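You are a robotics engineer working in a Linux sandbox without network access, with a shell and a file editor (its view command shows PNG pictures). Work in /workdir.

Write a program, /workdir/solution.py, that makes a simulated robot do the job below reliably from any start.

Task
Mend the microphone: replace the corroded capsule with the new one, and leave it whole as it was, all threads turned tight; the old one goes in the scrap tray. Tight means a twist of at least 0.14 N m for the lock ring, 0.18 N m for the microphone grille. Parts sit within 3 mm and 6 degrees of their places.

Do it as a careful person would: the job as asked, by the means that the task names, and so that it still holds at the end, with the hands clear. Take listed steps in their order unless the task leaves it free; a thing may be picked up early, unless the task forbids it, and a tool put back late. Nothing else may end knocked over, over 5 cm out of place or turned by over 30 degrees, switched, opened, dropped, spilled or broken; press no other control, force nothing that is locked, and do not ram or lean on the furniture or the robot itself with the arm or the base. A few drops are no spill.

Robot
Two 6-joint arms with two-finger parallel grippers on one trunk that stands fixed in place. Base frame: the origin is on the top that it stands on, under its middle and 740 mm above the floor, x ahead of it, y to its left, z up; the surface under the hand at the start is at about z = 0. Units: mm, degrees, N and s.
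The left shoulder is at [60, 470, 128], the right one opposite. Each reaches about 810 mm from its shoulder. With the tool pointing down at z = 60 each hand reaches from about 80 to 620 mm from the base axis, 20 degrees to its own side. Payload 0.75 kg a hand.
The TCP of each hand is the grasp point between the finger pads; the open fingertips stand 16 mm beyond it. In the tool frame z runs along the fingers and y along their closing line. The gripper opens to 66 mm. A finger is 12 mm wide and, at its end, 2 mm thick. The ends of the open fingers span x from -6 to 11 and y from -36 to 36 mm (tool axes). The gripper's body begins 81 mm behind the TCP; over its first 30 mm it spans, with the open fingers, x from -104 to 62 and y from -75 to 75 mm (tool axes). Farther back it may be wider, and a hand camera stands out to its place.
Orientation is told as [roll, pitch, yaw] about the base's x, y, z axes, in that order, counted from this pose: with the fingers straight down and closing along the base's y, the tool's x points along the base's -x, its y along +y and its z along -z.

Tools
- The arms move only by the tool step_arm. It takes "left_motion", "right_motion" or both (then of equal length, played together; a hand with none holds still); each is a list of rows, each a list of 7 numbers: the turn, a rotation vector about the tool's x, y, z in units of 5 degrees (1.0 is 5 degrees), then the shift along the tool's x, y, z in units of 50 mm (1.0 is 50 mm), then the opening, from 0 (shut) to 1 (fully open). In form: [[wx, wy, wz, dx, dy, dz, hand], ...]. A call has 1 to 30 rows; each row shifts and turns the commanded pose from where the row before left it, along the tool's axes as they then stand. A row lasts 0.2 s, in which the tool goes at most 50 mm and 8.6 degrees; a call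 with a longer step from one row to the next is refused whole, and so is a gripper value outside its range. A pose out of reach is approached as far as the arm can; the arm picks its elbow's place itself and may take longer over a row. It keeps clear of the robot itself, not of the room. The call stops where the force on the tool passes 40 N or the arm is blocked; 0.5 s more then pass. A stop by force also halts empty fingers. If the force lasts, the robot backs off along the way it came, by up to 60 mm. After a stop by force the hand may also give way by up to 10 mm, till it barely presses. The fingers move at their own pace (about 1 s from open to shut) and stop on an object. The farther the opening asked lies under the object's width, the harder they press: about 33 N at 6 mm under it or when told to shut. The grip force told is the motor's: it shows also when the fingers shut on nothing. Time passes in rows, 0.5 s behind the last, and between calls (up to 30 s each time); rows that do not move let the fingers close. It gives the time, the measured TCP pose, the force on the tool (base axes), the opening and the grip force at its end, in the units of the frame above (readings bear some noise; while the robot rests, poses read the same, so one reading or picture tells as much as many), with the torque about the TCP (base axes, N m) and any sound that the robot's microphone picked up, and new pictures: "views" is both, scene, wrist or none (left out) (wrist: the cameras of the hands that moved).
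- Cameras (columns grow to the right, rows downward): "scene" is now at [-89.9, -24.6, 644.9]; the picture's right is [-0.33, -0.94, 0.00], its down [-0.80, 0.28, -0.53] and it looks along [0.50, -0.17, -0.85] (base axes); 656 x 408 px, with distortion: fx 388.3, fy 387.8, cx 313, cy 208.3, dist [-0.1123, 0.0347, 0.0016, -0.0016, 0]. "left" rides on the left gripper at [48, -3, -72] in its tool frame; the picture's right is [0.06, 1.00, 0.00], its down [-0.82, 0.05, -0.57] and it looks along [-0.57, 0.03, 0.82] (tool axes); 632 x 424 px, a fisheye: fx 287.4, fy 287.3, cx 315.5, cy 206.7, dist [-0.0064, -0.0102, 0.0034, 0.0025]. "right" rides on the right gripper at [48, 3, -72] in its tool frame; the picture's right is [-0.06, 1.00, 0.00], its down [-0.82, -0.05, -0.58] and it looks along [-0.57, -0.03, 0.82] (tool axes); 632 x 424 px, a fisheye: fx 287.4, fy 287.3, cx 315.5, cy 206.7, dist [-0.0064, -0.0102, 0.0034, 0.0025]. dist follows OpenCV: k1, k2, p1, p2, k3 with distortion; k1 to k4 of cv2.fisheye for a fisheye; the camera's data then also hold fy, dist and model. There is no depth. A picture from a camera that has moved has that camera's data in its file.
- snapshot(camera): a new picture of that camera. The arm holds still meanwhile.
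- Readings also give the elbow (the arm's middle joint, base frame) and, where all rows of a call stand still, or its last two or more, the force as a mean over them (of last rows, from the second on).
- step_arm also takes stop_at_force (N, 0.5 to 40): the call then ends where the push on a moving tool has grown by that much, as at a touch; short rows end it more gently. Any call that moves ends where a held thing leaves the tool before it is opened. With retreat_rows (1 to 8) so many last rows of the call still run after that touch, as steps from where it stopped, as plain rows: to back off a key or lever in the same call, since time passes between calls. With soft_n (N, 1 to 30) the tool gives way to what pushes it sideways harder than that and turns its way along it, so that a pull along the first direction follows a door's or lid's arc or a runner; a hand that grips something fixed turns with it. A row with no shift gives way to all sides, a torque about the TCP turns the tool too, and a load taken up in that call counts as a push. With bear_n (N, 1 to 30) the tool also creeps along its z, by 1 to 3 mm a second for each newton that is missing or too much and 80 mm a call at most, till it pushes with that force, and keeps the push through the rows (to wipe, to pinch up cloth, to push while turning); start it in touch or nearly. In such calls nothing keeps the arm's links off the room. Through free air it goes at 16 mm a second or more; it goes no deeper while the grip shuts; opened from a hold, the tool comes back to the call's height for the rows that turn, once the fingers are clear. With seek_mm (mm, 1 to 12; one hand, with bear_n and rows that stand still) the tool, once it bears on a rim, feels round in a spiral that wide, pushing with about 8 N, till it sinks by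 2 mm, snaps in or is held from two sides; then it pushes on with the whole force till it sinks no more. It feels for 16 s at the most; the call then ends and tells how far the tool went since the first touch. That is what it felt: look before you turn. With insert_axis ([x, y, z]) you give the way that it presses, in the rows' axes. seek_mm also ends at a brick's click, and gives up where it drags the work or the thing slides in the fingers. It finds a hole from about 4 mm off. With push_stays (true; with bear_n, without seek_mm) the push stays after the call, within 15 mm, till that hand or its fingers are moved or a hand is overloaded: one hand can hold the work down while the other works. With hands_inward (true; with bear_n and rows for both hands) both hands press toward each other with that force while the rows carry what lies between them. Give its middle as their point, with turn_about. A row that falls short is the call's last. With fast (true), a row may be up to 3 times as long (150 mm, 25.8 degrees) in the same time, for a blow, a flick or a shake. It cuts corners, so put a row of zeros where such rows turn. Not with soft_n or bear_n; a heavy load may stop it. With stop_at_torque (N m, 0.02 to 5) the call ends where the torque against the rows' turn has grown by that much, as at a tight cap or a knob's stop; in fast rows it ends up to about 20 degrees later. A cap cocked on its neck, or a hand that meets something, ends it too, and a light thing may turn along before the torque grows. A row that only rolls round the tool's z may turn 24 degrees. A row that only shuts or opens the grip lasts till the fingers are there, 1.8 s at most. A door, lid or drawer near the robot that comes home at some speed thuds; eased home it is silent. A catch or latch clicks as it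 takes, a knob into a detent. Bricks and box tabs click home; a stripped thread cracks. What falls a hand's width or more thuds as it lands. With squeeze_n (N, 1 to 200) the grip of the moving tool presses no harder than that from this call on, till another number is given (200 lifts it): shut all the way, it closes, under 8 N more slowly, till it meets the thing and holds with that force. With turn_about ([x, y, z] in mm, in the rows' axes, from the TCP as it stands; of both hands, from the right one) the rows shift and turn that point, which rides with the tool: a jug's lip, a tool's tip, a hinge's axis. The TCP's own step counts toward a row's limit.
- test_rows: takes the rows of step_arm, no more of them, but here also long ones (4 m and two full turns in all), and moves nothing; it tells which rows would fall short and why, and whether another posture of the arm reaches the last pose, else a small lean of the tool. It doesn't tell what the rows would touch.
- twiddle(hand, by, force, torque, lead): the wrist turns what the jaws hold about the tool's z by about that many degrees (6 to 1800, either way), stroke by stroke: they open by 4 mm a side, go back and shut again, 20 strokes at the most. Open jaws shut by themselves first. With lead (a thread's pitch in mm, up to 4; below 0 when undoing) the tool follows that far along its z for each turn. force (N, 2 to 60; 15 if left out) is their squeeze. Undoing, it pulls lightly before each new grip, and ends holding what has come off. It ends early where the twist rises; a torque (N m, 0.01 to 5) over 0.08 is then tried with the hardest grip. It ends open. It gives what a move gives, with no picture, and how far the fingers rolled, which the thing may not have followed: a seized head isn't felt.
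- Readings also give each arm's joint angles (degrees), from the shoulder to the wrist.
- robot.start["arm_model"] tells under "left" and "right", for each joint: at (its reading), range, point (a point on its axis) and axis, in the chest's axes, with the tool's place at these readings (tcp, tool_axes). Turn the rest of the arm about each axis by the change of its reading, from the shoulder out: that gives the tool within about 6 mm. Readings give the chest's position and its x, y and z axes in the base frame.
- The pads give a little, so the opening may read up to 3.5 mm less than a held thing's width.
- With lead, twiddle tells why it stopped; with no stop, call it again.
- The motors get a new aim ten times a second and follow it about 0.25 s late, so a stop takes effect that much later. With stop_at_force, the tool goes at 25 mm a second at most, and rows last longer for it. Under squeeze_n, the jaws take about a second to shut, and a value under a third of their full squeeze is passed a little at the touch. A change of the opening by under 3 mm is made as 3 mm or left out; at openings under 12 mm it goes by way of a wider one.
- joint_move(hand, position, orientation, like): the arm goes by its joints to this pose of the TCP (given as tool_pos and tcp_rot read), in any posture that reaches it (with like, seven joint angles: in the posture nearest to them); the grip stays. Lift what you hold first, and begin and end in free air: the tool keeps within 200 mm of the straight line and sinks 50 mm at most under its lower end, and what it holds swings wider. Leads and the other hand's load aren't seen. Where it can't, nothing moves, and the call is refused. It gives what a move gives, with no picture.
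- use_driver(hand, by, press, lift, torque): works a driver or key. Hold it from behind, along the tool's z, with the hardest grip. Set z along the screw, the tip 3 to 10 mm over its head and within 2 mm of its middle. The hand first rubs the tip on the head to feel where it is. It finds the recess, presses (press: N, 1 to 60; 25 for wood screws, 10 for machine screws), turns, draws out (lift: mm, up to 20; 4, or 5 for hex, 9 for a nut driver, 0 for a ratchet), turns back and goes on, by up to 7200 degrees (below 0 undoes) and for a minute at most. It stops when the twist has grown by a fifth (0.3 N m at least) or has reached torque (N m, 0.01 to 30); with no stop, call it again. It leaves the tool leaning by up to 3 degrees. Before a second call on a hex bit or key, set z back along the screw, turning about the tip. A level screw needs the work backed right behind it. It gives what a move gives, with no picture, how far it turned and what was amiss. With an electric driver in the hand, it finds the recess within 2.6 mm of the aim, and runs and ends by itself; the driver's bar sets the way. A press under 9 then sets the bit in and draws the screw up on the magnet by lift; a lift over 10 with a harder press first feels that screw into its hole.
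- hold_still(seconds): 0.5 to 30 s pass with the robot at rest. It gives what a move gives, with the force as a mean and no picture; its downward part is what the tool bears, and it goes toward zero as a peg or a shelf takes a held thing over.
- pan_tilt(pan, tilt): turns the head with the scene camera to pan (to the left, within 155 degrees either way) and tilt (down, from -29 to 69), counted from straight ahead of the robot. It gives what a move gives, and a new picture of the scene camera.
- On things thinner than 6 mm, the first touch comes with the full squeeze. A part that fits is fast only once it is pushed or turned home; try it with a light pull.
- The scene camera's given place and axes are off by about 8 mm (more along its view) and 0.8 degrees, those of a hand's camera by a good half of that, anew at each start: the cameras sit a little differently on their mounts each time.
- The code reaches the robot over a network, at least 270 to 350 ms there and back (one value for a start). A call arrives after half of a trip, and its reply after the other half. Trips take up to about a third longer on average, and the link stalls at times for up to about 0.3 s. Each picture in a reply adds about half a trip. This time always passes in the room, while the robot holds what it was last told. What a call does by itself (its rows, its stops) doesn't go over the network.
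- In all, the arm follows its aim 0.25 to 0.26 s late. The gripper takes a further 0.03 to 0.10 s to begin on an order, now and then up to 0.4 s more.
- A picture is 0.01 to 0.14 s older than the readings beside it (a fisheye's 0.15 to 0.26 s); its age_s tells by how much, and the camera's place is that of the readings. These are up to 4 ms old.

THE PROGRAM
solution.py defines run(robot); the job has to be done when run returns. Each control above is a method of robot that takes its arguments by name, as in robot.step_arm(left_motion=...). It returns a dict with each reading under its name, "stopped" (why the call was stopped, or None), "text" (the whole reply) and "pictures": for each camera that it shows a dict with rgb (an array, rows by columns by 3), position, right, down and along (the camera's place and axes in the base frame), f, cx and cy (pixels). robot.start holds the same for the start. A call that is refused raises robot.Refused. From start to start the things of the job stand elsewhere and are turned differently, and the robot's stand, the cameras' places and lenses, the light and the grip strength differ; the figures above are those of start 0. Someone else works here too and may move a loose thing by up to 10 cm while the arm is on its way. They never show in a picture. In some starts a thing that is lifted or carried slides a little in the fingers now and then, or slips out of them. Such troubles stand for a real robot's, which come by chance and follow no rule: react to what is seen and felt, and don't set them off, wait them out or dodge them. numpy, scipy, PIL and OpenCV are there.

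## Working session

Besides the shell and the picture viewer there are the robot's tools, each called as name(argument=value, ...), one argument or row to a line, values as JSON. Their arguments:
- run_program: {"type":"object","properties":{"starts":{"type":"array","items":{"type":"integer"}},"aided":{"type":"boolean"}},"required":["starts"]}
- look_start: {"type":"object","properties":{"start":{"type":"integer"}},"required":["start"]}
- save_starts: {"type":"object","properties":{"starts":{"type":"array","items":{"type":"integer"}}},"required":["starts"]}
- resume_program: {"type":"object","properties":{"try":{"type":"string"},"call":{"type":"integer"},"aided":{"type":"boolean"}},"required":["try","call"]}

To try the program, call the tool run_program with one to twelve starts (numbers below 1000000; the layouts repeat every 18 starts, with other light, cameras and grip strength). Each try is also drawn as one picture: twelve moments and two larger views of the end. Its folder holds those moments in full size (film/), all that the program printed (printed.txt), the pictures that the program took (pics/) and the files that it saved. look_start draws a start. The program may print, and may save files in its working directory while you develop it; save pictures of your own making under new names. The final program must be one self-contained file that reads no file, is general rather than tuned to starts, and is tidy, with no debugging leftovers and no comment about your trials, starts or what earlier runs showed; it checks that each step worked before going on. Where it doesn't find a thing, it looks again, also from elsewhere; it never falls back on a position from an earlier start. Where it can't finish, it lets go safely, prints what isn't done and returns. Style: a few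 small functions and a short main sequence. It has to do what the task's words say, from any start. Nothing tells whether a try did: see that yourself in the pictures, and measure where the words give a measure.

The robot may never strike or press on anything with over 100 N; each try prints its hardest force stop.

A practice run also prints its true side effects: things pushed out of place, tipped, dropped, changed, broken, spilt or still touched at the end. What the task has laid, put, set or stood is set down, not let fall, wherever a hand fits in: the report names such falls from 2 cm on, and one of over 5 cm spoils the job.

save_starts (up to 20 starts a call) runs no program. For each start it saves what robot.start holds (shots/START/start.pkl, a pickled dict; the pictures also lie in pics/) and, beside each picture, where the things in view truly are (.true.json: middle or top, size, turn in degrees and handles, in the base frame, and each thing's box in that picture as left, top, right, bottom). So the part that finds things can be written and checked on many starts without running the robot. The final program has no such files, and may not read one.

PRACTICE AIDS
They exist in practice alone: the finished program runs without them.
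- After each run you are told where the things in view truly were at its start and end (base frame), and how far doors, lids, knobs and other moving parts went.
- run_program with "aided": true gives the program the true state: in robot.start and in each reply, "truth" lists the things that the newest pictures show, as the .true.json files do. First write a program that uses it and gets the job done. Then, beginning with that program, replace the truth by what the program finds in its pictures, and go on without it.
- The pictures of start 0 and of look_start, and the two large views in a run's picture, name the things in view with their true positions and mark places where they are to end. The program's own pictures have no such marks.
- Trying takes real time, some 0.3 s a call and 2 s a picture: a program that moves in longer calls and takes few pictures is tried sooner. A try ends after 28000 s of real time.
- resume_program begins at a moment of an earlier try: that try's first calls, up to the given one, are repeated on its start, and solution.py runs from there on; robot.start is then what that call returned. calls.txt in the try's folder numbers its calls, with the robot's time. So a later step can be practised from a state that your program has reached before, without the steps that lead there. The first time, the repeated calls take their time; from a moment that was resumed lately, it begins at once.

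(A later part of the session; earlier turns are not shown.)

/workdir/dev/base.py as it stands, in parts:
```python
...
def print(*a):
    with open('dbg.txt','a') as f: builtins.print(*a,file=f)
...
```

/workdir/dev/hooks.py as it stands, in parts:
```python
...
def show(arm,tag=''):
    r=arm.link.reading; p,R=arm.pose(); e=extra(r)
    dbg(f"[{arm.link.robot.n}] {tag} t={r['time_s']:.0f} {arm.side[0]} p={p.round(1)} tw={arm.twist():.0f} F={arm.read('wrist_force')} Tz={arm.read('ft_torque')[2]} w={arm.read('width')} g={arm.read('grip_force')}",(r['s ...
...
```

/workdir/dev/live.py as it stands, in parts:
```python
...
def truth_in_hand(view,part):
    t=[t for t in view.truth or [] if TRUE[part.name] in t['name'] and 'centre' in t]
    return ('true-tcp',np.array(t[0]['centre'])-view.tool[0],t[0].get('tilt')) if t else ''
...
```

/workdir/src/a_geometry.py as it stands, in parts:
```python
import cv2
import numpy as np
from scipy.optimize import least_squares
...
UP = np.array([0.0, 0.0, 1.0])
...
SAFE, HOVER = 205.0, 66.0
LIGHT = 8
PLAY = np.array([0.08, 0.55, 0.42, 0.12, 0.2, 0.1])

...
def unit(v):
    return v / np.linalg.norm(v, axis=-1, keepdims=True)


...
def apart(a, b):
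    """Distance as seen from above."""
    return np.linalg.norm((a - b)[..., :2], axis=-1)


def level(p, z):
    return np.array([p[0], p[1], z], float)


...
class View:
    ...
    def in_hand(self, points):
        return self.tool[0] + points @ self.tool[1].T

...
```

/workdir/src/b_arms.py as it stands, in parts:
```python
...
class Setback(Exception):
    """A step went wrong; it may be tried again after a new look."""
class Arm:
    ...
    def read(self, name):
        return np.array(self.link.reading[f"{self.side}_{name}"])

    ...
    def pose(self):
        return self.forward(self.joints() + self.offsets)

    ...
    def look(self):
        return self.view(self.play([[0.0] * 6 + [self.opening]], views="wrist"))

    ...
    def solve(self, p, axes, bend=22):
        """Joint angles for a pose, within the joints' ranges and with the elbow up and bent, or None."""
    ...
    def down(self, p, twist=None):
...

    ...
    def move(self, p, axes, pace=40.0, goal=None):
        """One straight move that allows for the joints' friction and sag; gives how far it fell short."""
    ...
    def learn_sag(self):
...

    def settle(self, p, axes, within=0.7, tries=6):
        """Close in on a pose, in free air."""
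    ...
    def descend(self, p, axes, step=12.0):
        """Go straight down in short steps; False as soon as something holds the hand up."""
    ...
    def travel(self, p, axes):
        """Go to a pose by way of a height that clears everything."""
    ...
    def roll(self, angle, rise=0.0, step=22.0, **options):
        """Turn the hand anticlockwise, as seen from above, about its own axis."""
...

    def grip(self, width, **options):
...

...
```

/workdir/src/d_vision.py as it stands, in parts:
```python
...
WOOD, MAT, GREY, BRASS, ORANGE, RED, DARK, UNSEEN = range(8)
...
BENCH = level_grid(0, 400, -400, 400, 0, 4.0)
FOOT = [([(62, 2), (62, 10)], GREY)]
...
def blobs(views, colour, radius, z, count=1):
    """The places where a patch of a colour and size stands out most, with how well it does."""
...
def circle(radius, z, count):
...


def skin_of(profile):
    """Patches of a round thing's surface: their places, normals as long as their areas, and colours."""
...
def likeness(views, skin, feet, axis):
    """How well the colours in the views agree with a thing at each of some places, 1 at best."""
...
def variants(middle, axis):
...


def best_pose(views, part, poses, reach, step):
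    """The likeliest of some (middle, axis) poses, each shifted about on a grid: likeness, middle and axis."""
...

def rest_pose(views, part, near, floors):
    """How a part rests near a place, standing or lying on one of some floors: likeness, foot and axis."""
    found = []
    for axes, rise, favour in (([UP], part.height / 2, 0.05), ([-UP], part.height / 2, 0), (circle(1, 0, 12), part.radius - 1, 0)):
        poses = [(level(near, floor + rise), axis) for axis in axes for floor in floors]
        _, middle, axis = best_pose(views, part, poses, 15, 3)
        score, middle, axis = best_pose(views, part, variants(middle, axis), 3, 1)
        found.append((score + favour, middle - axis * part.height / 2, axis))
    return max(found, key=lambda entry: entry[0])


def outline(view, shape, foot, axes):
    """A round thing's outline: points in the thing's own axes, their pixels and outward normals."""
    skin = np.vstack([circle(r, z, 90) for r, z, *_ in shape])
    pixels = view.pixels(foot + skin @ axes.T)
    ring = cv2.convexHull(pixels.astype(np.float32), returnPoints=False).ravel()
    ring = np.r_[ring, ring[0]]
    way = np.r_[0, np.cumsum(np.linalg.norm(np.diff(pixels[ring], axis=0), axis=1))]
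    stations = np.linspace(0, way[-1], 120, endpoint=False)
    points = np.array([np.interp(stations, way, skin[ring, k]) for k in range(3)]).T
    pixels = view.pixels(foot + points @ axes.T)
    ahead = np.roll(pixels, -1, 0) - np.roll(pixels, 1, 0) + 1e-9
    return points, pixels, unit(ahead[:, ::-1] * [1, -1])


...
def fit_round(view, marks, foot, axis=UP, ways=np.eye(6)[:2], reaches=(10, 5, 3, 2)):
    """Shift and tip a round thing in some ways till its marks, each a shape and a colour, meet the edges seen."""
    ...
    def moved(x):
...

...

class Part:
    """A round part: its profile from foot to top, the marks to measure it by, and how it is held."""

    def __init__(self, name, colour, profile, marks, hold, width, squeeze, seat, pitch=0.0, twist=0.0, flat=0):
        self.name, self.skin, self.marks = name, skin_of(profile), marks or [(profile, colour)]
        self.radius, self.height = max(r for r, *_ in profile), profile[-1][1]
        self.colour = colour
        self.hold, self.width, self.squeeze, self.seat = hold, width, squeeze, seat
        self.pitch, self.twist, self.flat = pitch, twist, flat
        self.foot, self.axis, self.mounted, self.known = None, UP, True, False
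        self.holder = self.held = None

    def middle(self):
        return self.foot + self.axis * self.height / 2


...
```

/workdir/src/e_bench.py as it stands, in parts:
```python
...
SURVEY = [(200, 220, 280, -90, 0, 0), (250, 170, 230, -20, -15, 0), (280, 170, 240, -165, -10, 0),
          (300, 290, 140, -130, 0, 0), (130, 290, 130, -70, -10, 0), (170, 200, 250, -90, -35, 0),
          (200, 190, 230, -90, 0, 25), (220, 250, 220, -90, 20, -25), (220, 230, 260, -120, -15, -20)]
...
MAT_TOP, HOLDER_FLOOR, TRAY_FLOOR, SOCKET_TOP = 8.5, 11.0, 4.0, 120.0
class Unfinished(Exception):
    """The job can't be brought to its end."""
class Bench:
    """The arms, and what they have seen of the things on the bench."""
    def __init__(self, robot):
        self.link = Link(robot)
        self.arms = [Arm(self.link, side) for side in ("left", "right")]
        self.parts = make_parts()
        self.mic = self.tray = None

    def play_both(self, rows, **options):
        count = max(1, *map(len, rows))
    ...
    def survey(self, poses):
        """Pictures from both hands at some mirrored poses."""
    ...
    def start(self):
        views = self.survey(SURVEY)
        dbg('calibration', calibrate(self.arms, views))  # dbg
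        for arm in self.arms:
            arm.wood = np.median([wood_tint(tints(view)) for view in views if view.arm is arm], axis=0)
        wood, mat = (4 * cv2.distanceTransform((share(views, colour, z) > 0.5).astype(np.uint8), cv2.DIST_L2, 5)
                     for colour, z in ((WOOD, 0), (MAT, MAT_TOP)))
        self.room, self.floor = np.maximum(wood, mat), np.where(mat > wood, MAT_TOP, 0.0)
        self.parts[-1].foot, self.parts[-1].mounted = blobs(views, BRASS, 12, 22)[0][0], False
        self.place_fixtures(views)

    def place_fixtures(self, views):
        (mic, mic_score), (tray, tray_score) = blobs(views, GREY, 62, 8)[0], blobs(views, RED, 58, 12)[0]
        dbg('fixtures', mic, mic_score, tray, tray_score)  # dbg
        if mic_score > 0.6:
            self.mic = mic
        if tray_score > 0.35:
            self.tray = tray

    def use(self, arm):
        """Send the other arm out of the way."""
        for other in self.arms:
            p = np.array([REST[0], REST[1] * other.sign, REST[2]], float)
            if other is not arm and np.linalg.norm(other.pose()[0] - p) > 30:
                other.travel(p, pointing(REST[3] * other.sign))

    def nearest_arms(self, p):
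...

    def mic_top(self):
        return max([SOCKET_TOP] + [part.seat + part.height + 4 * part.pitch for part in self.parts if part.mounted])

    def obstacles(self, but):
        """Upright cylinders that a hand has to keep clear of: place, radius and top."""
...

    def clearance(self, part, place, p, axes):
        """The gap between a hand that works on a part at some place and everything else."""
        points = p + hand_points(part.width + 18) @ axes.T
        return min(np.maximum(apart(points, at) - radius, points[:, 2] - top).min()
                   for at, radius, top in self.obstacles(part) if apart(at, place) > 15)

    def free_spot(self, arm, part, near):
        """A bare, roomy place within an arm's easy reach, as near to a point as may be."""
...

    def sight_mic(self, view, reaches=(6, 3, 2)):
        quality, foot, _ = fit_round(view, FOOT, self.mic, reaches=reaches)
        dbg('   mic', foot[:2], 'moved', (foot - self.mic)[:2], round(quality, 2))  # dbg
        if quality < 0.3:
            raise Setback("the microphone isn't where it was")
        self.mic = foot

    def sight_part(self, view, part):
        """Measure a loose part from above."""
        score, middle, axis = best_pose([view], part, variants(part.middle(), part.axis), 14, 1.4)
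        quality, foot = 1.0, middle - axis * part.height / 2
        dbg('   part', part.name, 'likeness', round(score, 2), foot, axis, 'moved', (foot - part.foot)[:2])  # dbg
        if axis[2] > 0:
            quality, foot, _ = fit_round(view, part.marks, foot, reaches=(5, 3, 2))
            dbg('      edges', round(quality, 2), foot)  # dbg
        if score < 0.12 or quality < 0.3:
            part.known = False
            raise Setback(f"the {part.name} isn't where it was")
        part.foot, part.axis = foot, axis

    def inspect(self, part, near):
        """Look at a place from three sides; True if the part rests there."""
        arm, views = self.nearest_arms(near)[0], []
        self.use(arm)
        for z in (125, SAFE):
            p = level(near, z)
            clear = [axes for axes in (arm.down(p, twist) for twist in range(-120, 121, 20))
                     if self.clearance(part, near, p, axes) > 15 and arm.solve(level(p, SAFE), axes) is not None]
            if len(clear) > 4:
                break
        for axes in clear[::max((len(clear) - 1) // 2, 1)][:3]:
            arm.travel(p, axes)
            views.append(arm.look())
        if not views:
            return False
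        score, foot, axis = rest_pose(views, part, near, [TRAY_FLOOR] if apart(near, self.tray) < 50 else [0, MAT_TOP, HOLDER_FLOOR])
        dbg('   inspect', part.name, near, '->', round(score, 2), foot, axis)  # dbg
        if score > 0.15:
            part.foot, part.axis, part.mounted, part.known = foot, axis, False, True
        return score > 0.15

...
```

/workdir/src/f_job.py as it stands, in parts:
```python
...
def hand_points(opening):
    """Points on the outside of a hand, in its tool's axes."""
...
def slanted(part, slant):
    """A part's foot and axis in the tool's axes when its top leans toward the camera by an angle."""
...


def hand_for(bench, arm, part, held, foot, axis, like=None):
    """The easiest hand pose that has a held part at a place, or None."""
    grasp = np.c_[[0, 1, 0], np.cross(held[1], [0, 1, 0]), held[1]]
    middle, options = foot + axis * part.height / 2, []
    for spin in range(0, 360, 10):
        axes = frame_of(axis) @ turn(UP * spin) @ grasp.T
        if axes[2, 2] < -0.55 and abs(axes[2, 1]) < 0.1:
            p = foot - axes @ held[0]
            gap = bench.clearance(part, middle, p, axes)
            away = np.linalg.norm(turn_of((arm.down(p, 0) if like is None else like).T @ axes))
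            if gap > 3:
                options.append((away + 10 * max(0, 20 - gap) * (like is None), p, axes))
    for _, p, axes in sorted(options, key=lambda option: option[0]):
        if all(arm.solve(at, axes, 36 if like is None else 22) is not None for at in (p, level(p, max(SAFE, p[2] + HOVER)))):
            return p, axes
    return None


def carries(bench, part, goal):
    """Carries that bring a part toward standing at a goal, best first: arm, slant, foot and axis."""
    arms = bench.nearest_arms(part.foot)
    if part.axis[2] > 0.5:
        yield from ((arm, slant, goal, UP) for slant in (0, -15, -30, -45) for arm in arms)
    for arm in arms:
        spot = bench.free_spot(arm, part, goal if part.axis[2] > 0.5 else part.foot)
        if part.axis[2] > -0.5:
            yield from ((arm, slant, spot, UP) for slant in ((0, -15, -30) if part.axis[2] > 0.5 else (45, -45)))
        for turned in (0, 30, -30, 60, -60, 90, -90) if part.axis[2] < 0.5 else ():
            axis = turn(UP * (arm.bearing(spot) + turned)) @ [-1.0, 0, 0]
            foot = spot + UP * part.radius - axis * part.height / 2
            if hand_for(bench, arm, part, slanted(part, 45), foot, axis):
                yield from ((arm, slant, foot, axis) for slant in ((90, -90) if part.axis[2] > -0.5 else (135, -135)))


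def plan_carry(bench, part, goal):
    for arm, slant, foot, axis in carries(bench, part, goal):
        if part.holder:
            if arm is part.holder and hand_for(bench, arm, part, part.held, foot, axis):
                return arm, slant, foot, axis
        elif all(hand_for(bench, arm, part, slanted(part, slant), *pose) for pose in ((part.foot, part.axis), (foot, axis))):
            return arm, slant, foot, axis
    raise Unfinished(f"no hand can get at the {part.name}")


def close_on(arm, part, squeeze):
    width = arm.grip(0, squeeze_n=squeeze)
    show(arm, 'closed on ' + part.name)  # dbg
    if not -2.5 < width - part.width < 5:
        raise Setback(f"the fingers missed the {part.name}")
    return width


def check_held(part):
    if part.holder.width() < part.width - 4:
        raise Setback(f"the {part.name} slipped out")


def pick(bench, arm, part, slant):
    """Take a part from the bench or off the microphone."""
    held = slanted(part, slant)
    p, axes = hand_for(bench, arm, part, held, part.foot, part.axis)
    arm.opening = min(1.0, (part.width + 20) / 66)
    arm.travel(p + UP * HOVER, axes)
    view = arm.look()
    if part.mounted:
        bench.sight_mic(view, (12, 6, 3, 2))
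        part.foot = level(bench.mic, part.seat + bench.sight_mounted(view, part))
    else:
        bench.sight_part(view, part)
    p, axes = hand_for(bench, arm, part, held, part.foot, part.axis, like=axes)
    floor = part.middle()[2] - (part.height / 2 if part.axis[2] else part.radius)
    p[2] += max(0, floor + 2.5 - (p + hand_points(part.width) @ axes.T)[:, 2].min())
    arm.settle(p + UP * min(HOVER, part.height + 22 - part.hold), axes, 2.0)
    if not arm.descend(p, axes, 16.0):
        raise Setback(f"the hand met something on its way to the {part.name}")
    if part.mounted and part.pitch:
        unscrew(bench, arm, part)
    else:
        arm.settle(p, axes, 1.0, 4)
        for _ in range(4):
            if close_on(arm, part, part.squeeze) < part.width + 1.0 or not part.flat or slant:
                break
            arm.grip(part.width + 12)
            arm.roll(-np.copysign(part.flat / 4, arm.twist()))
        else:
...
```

```bash
cd /workdir; python3 - <<'E'
import re
def sub(f,a,b,n=1):
    s=open(f).read(); assert s.count(a)>=1,(f,a); open(f,'w').write(s.replace(a,b) if n==0 else s.replace(a,b,n))
sub('src/a_geometry.py','LIGHT = 8\n','LIGHT, MEDIUM = 6, 10\n')
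f='src/d_vision.py'
s=open(f).read()
a=s.index('def rest_pose'); b=s.index('def outline')
s=s[:a]+'''def rest_pose(views, part, near, floors):
    """How a part rests near a place, standing or lying on one of some floors: likeness, foot and axis."""
    found = []
    for axes, rise in (([UP], part.height / 2), ([-UP], part.height / 2), (circle(1, 0, 12), part.radius - 1)):
        poses = [(level(near, floor + rise), axis) for axis in axes for floor in floors]
        _, middle, axis = best_pose(views, part, poses, 15, 3)
        score, middle, axis = best_pose(views, part, variants(middle, axis), 3, 1)
        found.append((score, middle - axis * part.height / 2, axis))
    crisp = np.median([fit_round(view, part.marks, found[0][1], reaches=(5, 3, 2))[0] for view in views])
    dbg('   rest', part.name, 'crisp', round(crisp, 2), [(round(float(s), 2), f, a) for s, f, a in found])  # dbg
    return found[0] if crisp > part.crisp + 0.15 else max(found, key=lambda entry: entry[0])


'''+s[b:]
a=s.index('class Part:')
s=s[:a]+'''@dataclass(eq=False)
class Part:
    """A round part: how it looks, how it is held, where it belongs and where it is."""
    name: str
    colour: int
    profile: list           # radius, height and colour, from its foot to its top
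    marks: list             # shapes whose edges are measured, each with its colour
    alike: float            # least likeness and least share of edges at which it counts as seen
    crisp: float
    hold: float             # height of the TCP over its foot
    width: float            # what the jaws read on it
    squeeze: float
    seat: float             # height of its foot in the microphone
    leeway: float           # from this far above its seat it slides home by itself
    shut: float = 0.0       # the jaws stop here on a soft part
    pitch: float = 0.0
    twist: float = 0.0
    flat: int = 0           # angle between the flats round its side

    def __post_init__(self):
        self.skin, self.marks = skin_of(self.profile), self.marks or [(self.profile, self.colour)]
        self.radius, self.height = max(r for r, *_ in self.profile), self.profile[-1][1]
        self.foot, self.axis, self.mounted, self.known = None, UP, True, False
        self.holder = self.held = None

    def middle(self):
        return self.foot + self.axis * self.height / 2


def capsule(name, colour):
    profile = [(7, 0, DARK), (13, 11, DARK), (13, 14, colour), (11, 36, colour), (9, 36.5, colour), (0, 36.5, GREY)]
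    return Part(name, colour, profile, [([(9, 36.5)], GREY)], alike=0.1, crisp=0.5, hold=37, width=20.8, squeeze=20, seat=109, leeway=8)


def make_parts():
    dome = [(r, z, GREY) for r, z in [(24, 0), (26.3, 12), (26.3, 45), (24.4, 58), (20, 64), (9, 67), (0, 68)]]
    sock = [(r, z, ORANGE) for r, z in [(18.1, 0), (18.1, 21.5), (14.1, 29.5), (0, 29.5)]]
    band = [(14, 0, None), (19, 0, GREY), (19, 15, GREY), (11.8, 15, GREY)]
    return (Part("grille", GREY, dome, [], alike=0.35, crisp=0.25, hold=34, width=49.7, squeeze=20, seat=100, leeway=15,
                 pitch=1.5, twist=0.18, flat=30),
            Part("foam sock", ORANGE, sock, [], alike=0.4, crisp=0.65, hold=25, width=34.3, squeeze=3, seat=126, leeway=10, shut=32.5),
            Part("lock ring", GREY, band, [([(18.7, 15)], None), ([(11.8, 15)], None)], alike=0.75, crisp=0.5, hold=19, width=35.2,
                 squeeze=25, seat=111.5, leeway=19, pitch=1.0, twist=0.14, flat=45),
            capsule("old capsule", ORANGE), capsule("new capsule", BRASS))


'''
open(f,'w').write(s)
sub('src/a_geometry.py','import cv2\n','from dataclasses import dataclass\n\nimport cv2\n')

f='src/e_bench.py'
s=open(f).read()
a=s.index('    def place_fixtures'); b=s.index('    def use(')
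s=s[:a]+'''    def place_fixtures(self, views):
        (mic, mic_score), (tray, tray_score) = blobs(views, GREY, 62, 8)[0], blobs(views, RED, 58, 12)[0]
        dbg('fixtures', mic, mic_score, tray, tray_score)  # dbg
        self.mic = mic if mic_score > 0.5 else self.mic
        self.tray = tray if tray_score > 0.35 else self.tray
        self.in_doubt = mic_score <= 0.5 or tray_score <= 0.35

'''+s[b:]
a=s.index('    def sight_mic')
s=s[:a]+'''    def sight_mic(self, view, reaches=(6, 3, 2)):
        quality, foot, _ = fit_round(view, FOOT, self.mic, reaches=reaches)
        dbg('   mic', foot[:2], 'moved', (foot - self.mic)[:2], round(quality, 2))  # dbg
        if quality < 0.3:
            self.in_doubt = True
            raise Setback("the microphone isn't where it was")
        self.mic = foot

    def sight_mounted(self, view, part):
        """Measure a part on the microphone; gives how far above its seat it is, roughly."""
        self.sight_mic(view, (12, 6, 3, 2))
        for rise in (0, 8, 16):
            guess = level(self.mic, part.seat + rise)
            quality, foot, _ = fit_round(view, part.marks, guess, ways=np.eye(6)[:3], reaches=(6, 3, 2))
            score = likeness([view], part.skin, guess[None], UP)[0]
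            dbg('   mounted', part.name, rise, 'likeness', round(score, 2), 'edges', round(quality, 2), foot - guess)  # dbg
            if quality > part.crisp and score > part.alike and apart(foot, guess) < 3.5 and abs(foot - guess)[2] < 7:
                part.foot, part.axis, part.mounted = guess, UP, True
                return rise
        part.foot, part.mounted, part.known = self.mic, False, False
        raise Setback(f"the {part.name} isn't on the microphone")

    def sight_part(self, view, part):
        """Measure a loose part from above."""
        score, middle, axis = best_pose([view], part, variants(part.middle(), part.axis), 14, 1.4)
        quality, foot = 1.0, middle - axis * part.height / 2
        dbg('   part', part.name, 'likeness', round(score, 2), foot, axis, 'moved', (foot - part.foot)[:2])  # dbg
        if axis[2] > 0:
            quality, foot, _ = fit_round(view, part.marks, foot, reaches=(5, 3, 2))
            dbg('      edges', round(quality, 2), foot)  # dbg
        if score < 0.12 or quality < part.crisp:
            part.known = False
            raise Setback(f"the {part.name} isn't where it was")
        part.foot, part.axis = foot, axis

    def inspect(self, part, near):
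        """Look at a place from three sides; True if the part rests there."""
        arm, views = self.nearest_arms(near)[0], []
        self.use(arm)
        for z in (125, SAFE):
            p = level(near, z)
            clear = [axes for axes in (arm.down(p, twist) for twist in range(-120, 121, 20))
                     if self.clearance(part, near, p, axes) > 15 and arm.solve(level(p, SAFE), axes) is not None]
            if len(clear) > 4:
                break
        for axes in clear[::max((len(clear) - 1) // 2, 1)][:3]:
            arm.travel(p, axes)
            views.append(arm.look())
        if not views:
            return False
        score, foot, axis = rest_pose(views, part, near, [TRAY_FLOOR] if self.in_tray(near) else [0, MAT_TOP, HOLDER_FLOOR])
        dbg('   inspect', part.name, near, '->', round(score, 2), foot, axis)  # dbg
        if score > max(0.15, 0.6 * part.alike):
            part.foot, part.axis, part.mounted, part.known = foot, axis, False, True
        return part.known

    def look_again(self, poses):
        """Lift the hands and survey the bench, where things may have been moved."""
        for arm in self.arms:
            arm.rise(SAFE)
        self.use(None)
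        views = self.survey(poses)
        self.place_fixtures(views)
        return views

    def search(self, part):
        """Find a part anew, on the bench or on the microphone."""
        for poses in (SURVEY[:3], SURVEY):
            views = self.look_again(poses)
            others = np.array([at for at, *_ in self.obstacles(part)[:-1]])
            for near, score in blobs(views, part.colour, part.radius, part.height / 2, 8):
                dbg('   blob', near, score)  # dbg
                if score > 0.1 and apart(others, near).min() > 35 and self.inspect(part, near):
                    return
            arm = self.nearest_arms(self.mic)[0]
            self.use(arm)
            arm.travel(level(self.mic, part.seat + part.hold + HOVER), arm.down(self.mic, 0))
            with suppress(Setback):
                return self.sight_mounted(arm.look(), part)
        raise Unfinished(f"the {part.name} can't be found")


'''
s=s.replace("        self.mic = self.tray = None\n","        self.mic = self.tray = None\n        self.in_doubt = True\n")
s=s.replace('''        self.place_fixtures(views)

    def place_fixtures''','''        self.place_fixtures(views)
        if self.in_doubt:
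            self.look_again([(x + 60, y - 20, z + 30, *angles) for x, y, z, *angles in SURVEY[:3]])
        if self.mic is None or self.tray is None:
            raise Unfinished("the microphone or the scrap tray can't be found")

    def place_fixtures''')
s=s.replace('''    def mic_top(self):''','''    def in_tray(self, p):
        return apart(p, self.tray) < 48

    def mic_top(self):''')
s=s.replace('''        return min(np.maximum(apart(points, at) - radius, points[:, 2] - top).min()
                   for at, radius, top in self.obstacles(part) if apart(at, place) > 15)''','''        return min(np.maximum(apart(points, at) - radius, points[:, 2] - top).min()
                   for at, radius, top in self.obstacles(part) if apart(at, place) > max(15, radius - 17))''')
open(f,'w').write(s)
sub('src/a_geometry.py','from dataclasses','from contextlib import suppress\nfrom dataclasses')

f='src/f_job.py'
s=open(f).read()
a=s.index('def close_on')
s=s[:a]+'''def close_on(arm, part, squeeze):
    width = arm.grip(part.shut, squeeze_n=squeeze)
    show(arm, 'closed on ' + part.name)  # dbg
    if not -4.5 < width - part.width < 5:
        raise Setback(f"the fingers missed the {part.name}")
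    return width


def pick(bench, arm, part, slant):
    """Take a part from the bench or off the microphone."""
    held = slanted(part, slant)
    p, axes = hand_for(bench, arm, part, held, part.foot, part.axis)
    arm.opening = min(1.0, (part.width + 20) / 66)
    arm.travel(p + UP * HOVER, axes)
    (bench.sight_mounted if part.mounted else bench.sight_part)(arm.look(), part)
    p, axes = hand_for(bench, arm, part, held, part.foot, part.axis, like=axes)
    floor = part.middle()[2] - (part.height / 2 if part.axis[2] else part.radius)
    p[2] += max(0, floor + 2.5 - (p + hand_points(part.width) @ axes.T)[:, 2].min())
    part.known = False
    arm.settle(p + UP * min(HOVER, part.height + 22 - part.hold), axes, 2.0)
    if not arm.descend(p, axes, 16.0):
        raise Setback(f"the hand met something on its way to the {part.name}")
    if part.mounted and part.pitch:
        unscrew(bench, arm, part)
    else:
        arm.settle(p, axes, 1.0, 4)
        for _ in range(4):
            if close_on(arm, part, part.squeeze) < part.width + 1.0 or not part.flat or slant:
                break
            arm.grip(part.width + 12)
            arm.roll(-np.copysign(part.flat / 4, arm.twist()))
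        else:
            close_on(arm, part, part.squeeze)
        p, axes = arm.pose()
        held = axes.T @ (part.foot - p) * [1, 0, 1], unit(axes.T @ part.axis * [1, 0, 1])
    part.holder, part.held = arm, held
    if part.mounted:
        part.mounted = False
        arm.rise(bench.mic_top() + 6 + part.hold, 14.0)


def sight_held(view, part):
    """Check that a part is still in the fingers, and measure a ring that has slid in them."""
    (p, axes), held = view.tool, part.held
    foot, axis = view.in_hand(held[0]), axes @ held[1]
    dbg('   held likeness', likeness([view], part.skin, foot[None], axis).round(2))  # dbg
    if part.holder.width() < part.width - 5 or part.shut and likeness([view], part.skin, foot[None], axis)[0] < part.alike:
        part.foot, part.holder = level(p, 0), None
        raise Setback(f"the {part.name} slipped out")
    ways = np.r_[np.c_[axes.T, np.zeros((3, 3))], [[0, 0, 0, *axes[:, 1]]]]
    quality, foot, axis = fit_round(view, part.marks, foot, axis, ways, (12, 6, 3, 2))
    foot, axis = axes.T @ (foot - p), axes.T @ axis
    dbg('   in hand', part.name, round(quality, 2), 'shift', foot - held[0], 'pitch', np.degrees(np.arcsin(np.cross(held[1], axis)[1])).round(1), truth_in_hand(view, part))  # dbg
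    if len(part.marks) > 1 and quality > 0.65:
        part.held = foot, axis


def lower(arm, p, axes):
    """Ease a held part down, wiggling it where it catches; gives how far above its place it stays."""
    for _ in range(3):
        with suppress(Setback):
            if arm.descend(p + UP * 2, axes, 10.0):
                arm.move(p - UP / 2, axes, 4.0)
        show(arm, f'lowered {arm.pose()[0][2] - p[2]:.1f}')  # dbg
        if arm.pose()[0][2] < p[2] + 6:
            break
        arm.roll(12, step=6)
        arm.roll(-12, step=6)
    return arm.pose()[0][2] - p[2]


def put(bench, part, foot, axis):
    """Set a held part down, on the microphone or elsewhere, and see that it is there."""
    arm, on_mic = part.holder, apart(foot, bench.mic) < 20
    p, axes = hand_for(bench, arm, part, part.held, foot, axis)
    arm.travel(p + UP * HOVER, axes)
    view = arm.look()
    sight_held(view, part)
    if on_mic:
        bench.sight_mic(view, (12, 6, 3, 2))
        foot = level(bench.mic, foot[2])
    p, axes = hand_for(bench, arm, part, part.held, foot, axis, like=axes)
    arm.settle(p + UP * (bench.mic_top() + 7 - foot[2] if on_mic else 12), axes, 0.6 if on_mic else 3.0, 10)
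    show(arm, 'entry')  # dbg
    if lower(arm, p, axes) > (part.leeway if on_mic else 15):
        bench.room[apart(BENCH, foot) < 30] = 0
        raise Setback(f"the {part.name} doesn't go down")
    arm.grip(part.width + 20)
    part.foot, part.axis, part.mounted, part.known, part.holder = foot, axis, on_mic, True, None
    if on_mic and part.pitch:
        screw(bench, arm, part)
    arm.rise(p[2] + HOVER)
    if not on_mic:
        bench.sight_part(arm.look(), part)
    elif bench.sight_mounted(arm.look(), part):
        raise Setback(f"the {part.name} isn't seated")


# ---------------------------------------------------------------- threads

def regrip(bench, arm, part, rise, back, squeeze):
    """Let go, roll back by as many whole flats as an angle holds, and take the part again at its very middle."""
    arm.grip(part.width + 17)
    arm.roll(int(back / part.flat) * part.flat)
    bench.sight_mic(arm.look())
    arm.settle(level(bench.mic, part.seat + rise + part.hold), arm.down(bench.mic), 0.6, 12)
    close_on(arm, part, squeeze)


def unscrew(bench, arm, part):
    """Undo a part stroke by stroke till it lifts off and the microphone stays standing."""
    for stroke in range(8):
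        regrip(bench, arm, part, min(stroke, 3) * part.pitch, -168 - arm.twist(), LIGHT if stroke else part.squeeze)
        if stroke == 0:
            arm.roll(50, step=10)
        arm.roll(166 - arm.twist(), step=16, squeeze_n=LIGHT)
        show(arm, 'unscrewed')  # dbg
        if stroke >= 3:
            close_on(arm, part, part.squeeze)
            p, axes = level(bench.mic, arm.pose()[0][2]), arm.down(bench.mic)
            arm.move(p + UP * 14, axes, 4.0)
            raised = fit_round(arm.look(), FOOT, bench.mic, ways=np.eye(6)[:3])[1][2]
            show(arm, f'pulled, foot at {raised:.1f}')  # dbg
            if raised < 2.5:
                arm.learn_sag()
                return
            arm.move(p, axes, 4.0)
    raise Unfinished(f"the {part.name} doesn't come off")


def tighten(bench, arm, part, idle):
    """Turn on in small steps with a firm grip; True if the twist shows the thread to be tight."""
    regrip(bench, arm, part, 0, 90 * (arm.twist() < -135), part.squeeze)
    for _ in range(9):
        arm.roll(-3)
        twist = arm.read("ft_torque")[2] - idle
        show(arm, f'tighten {twist:.2f}')  # dbg
        if twist > part.twist + 0.18:
            break
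    return twist > part.twist + 0.1


def screw(bench, arm, part):
    """Run a part down its thread with a light grip, then make it tight; one that binds early is not forced."""
    turned, idle = 0.0, []
    for _ in range(9):
        late = turned > 700
        regrip(bench, arm, part, max(3 - turned / 330, 0) * part.pitch, 168 - arm.twist(), MEDIUM if late else LIGHT)
        before = arm.twist()
        stopped = arm.roll(-162 - before, -part.pitch - 1.5, step=8 if late else 12, stop_at_torque=0.12 if late else 0.2)["stopped"]
        turned += before - arm.twist()
        show(arm, f'screwed {turned:.0f}')  # dbg
        if not stopped:
            idle.append(arm.read("ft_torque")[2])
        elif turned > 800 and tighten(bench, arm, part, np.median(idle or [0.1])):
            arm.grip(part.width + 17)
            return
    raise Setback(f"the {part.name} doesn't run down its thread")


# ---------------------------------------------------------------- the job

def locate(bench, part):
    """Make sure of where a part is, with empty hands open; what isn't known is looked for."""
    if part.holder:
        with suppress(Setback):
            sight_held(part.holder.look(), part)
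    for arm in bench.arms:
        if arm is not part.holder and arm.opening * 66 < part.width:
            arm.grip(part.width + 20)
        arm.rise(arm.pose()[0][2] + 40 * (apart(arm.pose()[0], bench.mic) < 30), 14.0)
    if bench.in_doubt:
        bench.look_again(SURVEY[:3])
    if not (part.mounted or part.known or part.holder or apart(part.foot, bench.mic) > 40 and bench.inspect(part, part.foot)):
        bench.search(part)
    if part.mounted:
        part.foot = level(bench.mic, part.seat)


def bring(bench, part, goal, there=lambda: False):
    """Bring a part to stand at the place that goal() gives, looking anew after each setback."""
    setback = None
    for _ in range(12):
        try:
            locate(bench, part)
            if there():
                return
            target = goal()
            arm, slant, foot, axis = plan_carry(bench, part, target)
            dbg('CARRY', part.name, arm.side, slant, part.foot, part.axis, '->', foot, axis)  # dbg
            if not part.holder:
                bench.use(arm)
                pick(bench, arm, part, slant)
            put(bench, part, foot, axis)
            if foot is target:
                return
        except Setback as error:
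            setback = error
            dbg('SETBACK', setback)  # dbg
            for arm in bench.arms: show(arm, 'setback')  # dbg
    raise Unfinished(f"the {part.name} can't be brought to its place: {setback}")


def park(bench, part):
    bring(bench, part, lambda: bench.free_spot(part.holder or bench.nearest_arms(bench.mic)[0], part, bench.mic))


def scrap(bench, part):
    bring(bench, part, lambda: level(bench.tray, TRAY_FLOOR), lambda: part.known and bench.in_tray(part.middle()))


def mount(bench, part):
    bring(bench, part, lambda: level(bench.mic, part.seat + 3.2 * part.pitch))


def withdraw(bench):
    """Set down what is still held, and take the hands away."""
    for part in bench.parts:
        if part.holder:
            with suppress(Unfinished):
                park(bench, part)
    for arm in bench.arms:
        with suppress(Setback):
            arm.grip(66)
            arm.rise(SAFE)
    with suppress(Setback):
        bench.use(None)


def run(robot):
    bench = Bench(robot)
    grille, foam, ring, old, new = bench.parts
    try:
        bench.start()
        for part in (grille, foam, ring):
            park(bench, part)
        scrap(bench, old)
        for part in (new, ring, foam, grille):
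            mount(bench, part)
        bench.in_doubt, old.known = True, False
        scrap(bench, old)
        print("Done: the new capsule is in, both threads are tight and the old capsule is in the scrap tray.")
    except (Unfinished, Setback, robot.Refused) as reason:
        print("Not done:", reason)
    withdraw(bench)
'''
s=s.replace('''            return p, axes
    return None


def carries''','''            return p, axes
    raise Setback(f"no hand pose suits the {part.name}")


def suits(bench, arm, part, held, *places):
    with suppress(Setback):
        return all(hand_for(bench, arm, part, held, *place) for place in places)


def carries''')
s=s.replace("if hand_for(bench, arm, part, slanted(part, 45), foot, axis):","if suits(bench, arm, part, slanted(part, 45), (foot, axis)):")
s=s.replace("if arm is part.holder and hand_for(bench, arm, part, part.held, foot, axis):","if arm is part.holder and suits(bench, arm, part, part.held, (foot, axis)):")
s=s.replace("elif all(hand_for(bench, arm, part, slanted(part, slant), *pose) for pose in ((part.foot, part.axis), (foot, axis))):","elif suits(bench, arm, part, slanted(part, slant), (part.foot, part.axis), (foot, axis)):")
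s=s.replace('"""The easiest hand pose that has a held part at a place, or None."""','"""The easiest hand pose that has a held part at a place."""')
open(f,'w').write(s)
E
cat > solution.py <<'E'
import sys; sys.path.insert(0,'/workdir/dev')
from live import run
E
cd dev; python3 fake.py 024_start4 024_start0 | cut -c1-200
```

```text
024_start4 [212. -60.   0.] [ 220. -228.    0.]
   grille right 0 [ 104. -160.    0.] [0. 0. 1.] [69. 17. 86.  1. 77. -1.] [ 81.   4. 125.   1.  50.  11.] 0.1
   foam sock right 0 [ 300. -332.    0.] [0. 0. 1.] [69. 16. 83.  1. 80. -1.] [ 29.  -1. 134.   1.  46.  -1.] 0.1
   lock ring right 0 [ 300. -400.    0.] [0. 0. 1.] [69. 17. 86.  1. 76. -1.] [ 15.  -4. 139.   1.  44. -35.] 0.1
   old capsule right 0 [ 220. -228.    4.] [0. 0. 1.] [69. 16. 84.  1. 79. -1.] [ 56.  -1. 130.   1.  50.  -4.] 0.1
   new capsule left 45 [124. 160.   0.] [0. 0. 1.] [106.  21. 118. -49.  60. 132.] [69. 32. 94. 17. 95. 15.] 0.1
   new capsule left -15 [212. -60. 109.] [0. 0. 1.] [ 77.  -4. 135.   5.  30.  -3.] [74. 29. 65.  2. 68.  4.] 0.5
-- [-0. -0. -1.]
no hand can get at the foam sock
-- [1. 0. 0.]
no hand can get at the foam sock
-- [0. 1. 0.]
no hand can get at the foam sock
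-- [ 0. -1.  0.]
no hand can get at the foam sock
-- [-0. -0. -1.]
no hand can get at the grille
-- [1. 0. 0.]
   grille right 90 [  78.42 -156.83   26.3 ] [ 0.4  -0.92  0.  ] [ 81.  12. 114.   1.  53. -99.] [ 83.   0. 130.   1.  49. -30.] 0.0
   grille right 45 [  92. -188.    0.] [0. 0. 1.] [  60.   -6.  156.   92.   33. -135.] [107.  18. 120. -34.  75. -34.] 0.1
   grille right 0 [212. -60. 100.] [0. 0. 1.] [ 83.  -1. 131.   1.  48.   3.] [69. 17. 86.  1. 77. -1.] 0.1
-- [0. 1. 0.]
no hand can get at the grille
-- [ 0. -1.  0.]
no hand can get at the grille
-- [-0. -0. -1.]
no hand can get at the lock ring
-- [1. 0. 0.]
no hand can get at the lock ring
-- [0. 1. 0.]
no hand can get at the lock ring
-- [ 0. -1.  0.]
   lock ring right 45 [  92. -208.    0.] [0. 0. 1.] [  73.    1.  149.  142.   17. -154.] [111.  15. 130. -39.  68. -33.] 0.1
   lock ring right 0 [212.  -60.  111.5] [0. 0. 1.] [ 82.  -2. 137.   1.  44.   2.] [69. 17. 86.  1. 76. -1.] 0.1
024_start0 [272.  -4.   0.] [ 224. -192.    0.]
   grille right 0 [148. -84.   0.] [0. 0. 1.] [65. 33. 60. -0. 87. -5.] [ 77.  17. 106.  -0.  57. -13.] 0.1
   foam sock right 0 [  96. -168.    0.] [0. 0. 1.] [65. 33. 57. -0. 90. -5.] [ 83.   4. 128.   0.  49.   3.] 0.1
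   lock ring right 0 [ 300. -300.    0.] [0. 0. 1.] [65. 33. 60. -0. 87. -5.] [ 35.   3. 130.  -0.  47.  -5.] 0.1
   old capsule right 0 [ 224. -192.    4.] [0. 0. 1.] [65. 33. 58. -0. 90. -5.] [ 59.   5. 122.  -0.  53.  -1.] 0.1
   new capsule left -15 [272.  -4. 109.] [0. 0. 1.] [ 86.   4. 127.  -0.  33.  -9.] [68. 23. 76. -4. 65.  5.] 0.2
-- [-0. -0. -1.]
no hand can get at the foam sock
-- [1. 0. 0.]
no hand can get at the foam sock
-- [0. 1. 0.]
no hand can get at the foam sock
-- [ 0. -1.  0.]
no hand can get at the foam sock
-- [-0. -0. -1.]
   grille right 135 [ 112.2  -160.65   26.3 ] [-0.59 -0.8   0.  ] [ 93.  -2. 144. -96.  23. 122.] [ 73.  28. 101.  14.  94.  15.] 0.1
   grille right 45 [  92. -188.    0.] [0. 0. 1.] [106.  -6. 156. -91.  34. 134.] [107.  18. 120. -35.  76. -33.] 0.1
   grille right 0 [272.  -4. 100.] [0. 0. 1.] [ 83.  -1. 131.   0.  50.   3.] [65. 33. 60. -0. 87. -5.] 0.1
-- [1. 0. 0.]
   grille right 90 [  78.42 -156.83   26.3 ] [ 0.4  -0.92  0.  ] [ 82.  12. 114.  -0.  54. -98.] [ 84.   0. 129.  -0.  50. -29.] 0.0
   grille right 45 [  92. -188.    0.] [0. 0. 1.] [  60.   -6.  156.   91.   34. -134.] [107.  18. 120. -35.  76. -33.] 0.1
   grille right 0 [272.  -4. 100.] [0. 0. 1.] [ 83.  -1. 131.   0.  50.   3.] [65. 33. 60. -0. 87. -5.] 0.1
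-- [0. 1. 0.]
   grille right 90 [  78.42 -156.83   26.3 ] [ 0.4  -0.92  0.  ] [ 80.  11. 115.   0.  54. 170.] [ 84.   0. 129.  -0.  50. -29.] 0.0
   grille right 45 [  92. -188.    0.] [0. 0. 1.] [  60.   -6.  156.   91.   34. -134.] [107.  18. 120. -35.  76. -33.] 0.1
   grille right 0 [272.  -4. 100.] [0. 0. 1.] [ 83.  -1. 131.   0.  50.   3.] [65. 33. 60. -0. 87. -5.] 0.1
-- [ 0. -1.  0.]
   grille right 45 [  92. -188.    0.] [0. 0. 1.] [  75.    2.  146.  136.   15. -148.] [107.  18. 120. -35.  76. -33.] 0.1
   grille right 0 [272.  -4. 100.] [0. 0. 1.] [ 83.  -1. 131.   0.  50.   3.] [65. 33. 60. -0. 87. -5.] 0.1
-- [-0. -0. -1.]
   lock ring right -135 [  96.46 -181.97   19.  ] [-0.59 -0.8   0.  ] [104.  17. 127. -63.  52. -47.] [  73.   28.  104.   14.   91. -165.] 0.2
   lock ring right 45 [  92. -188.    0.] [0. 0. 1.] [109.  -5. 157. -92.  36. 139.] [108.  20. 120. -36.  74. -31.] 0.1
   lock ring right 0 [272.   -4.  111.5] [0. 0. 1.] [ 83.   2. 132.   0.  46.   3.] [65. 33. 60. -0. 87. -5.] 0.1
-- [1. 0. 0.]
   lock ring right 90 [  89.   -181.12   19.  ] [ 0.4  -0.92  0.  ] [  80.   13.  114.   -0.   53. -100.] [ 83.  -0. 132.  -0.  48. -30.] 0.0
   lock ring right 45 [  92. -188.    0.] [0. 0. 1.] [  57.   -5.  157.   92.   36. -139.] [108.  20. 120. -36.  74. -31.] 0.1
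   lock ring right 0 [272.   -4.  111.5] [0. 0. 1.] [ 83.   2. 132.   0.  46.   3.] [65. 33. 60. -0. 87. -5.] 0.1
-- [0. 1. 0.]
   lock ring right 90 [  89.   -181.12   19.  ] [ 0.4  -0.92  0.  ] [ 80.  13. 113.   0.  53. 171.] [ 83.  -0. 132.  -0.  48. -30.] 0.0
   lock ring right 45 [  92. -188.    0.] [0. 0. 1.] [  57.   -5.  157.   92.   36. -139.] [108.  20. 120. -36.  74. -31.] 0.1
   lock ring right 0 [272.   -4.  111.5] [0. 0. 1.] [ 83.   2. 132.   0.  46.   3.] [65. 33. 60. -0. 87. -5.] 0.1
-- [ 0. -1.  0.]
   lock ring right 45 [  92. -188.    0.] [0. 0. 1.] [  74.    2.  148.  140.   18. -153.] [108.  20. 120. -36.  74. -31.] 0.1
   lock ring right 0 [272.   -4.  111.5] [0. 0. 1.] [ 83.   2. 132.   0.  46.   3.] [65. 33. 60. -0. 87. -5.] 0.1
```

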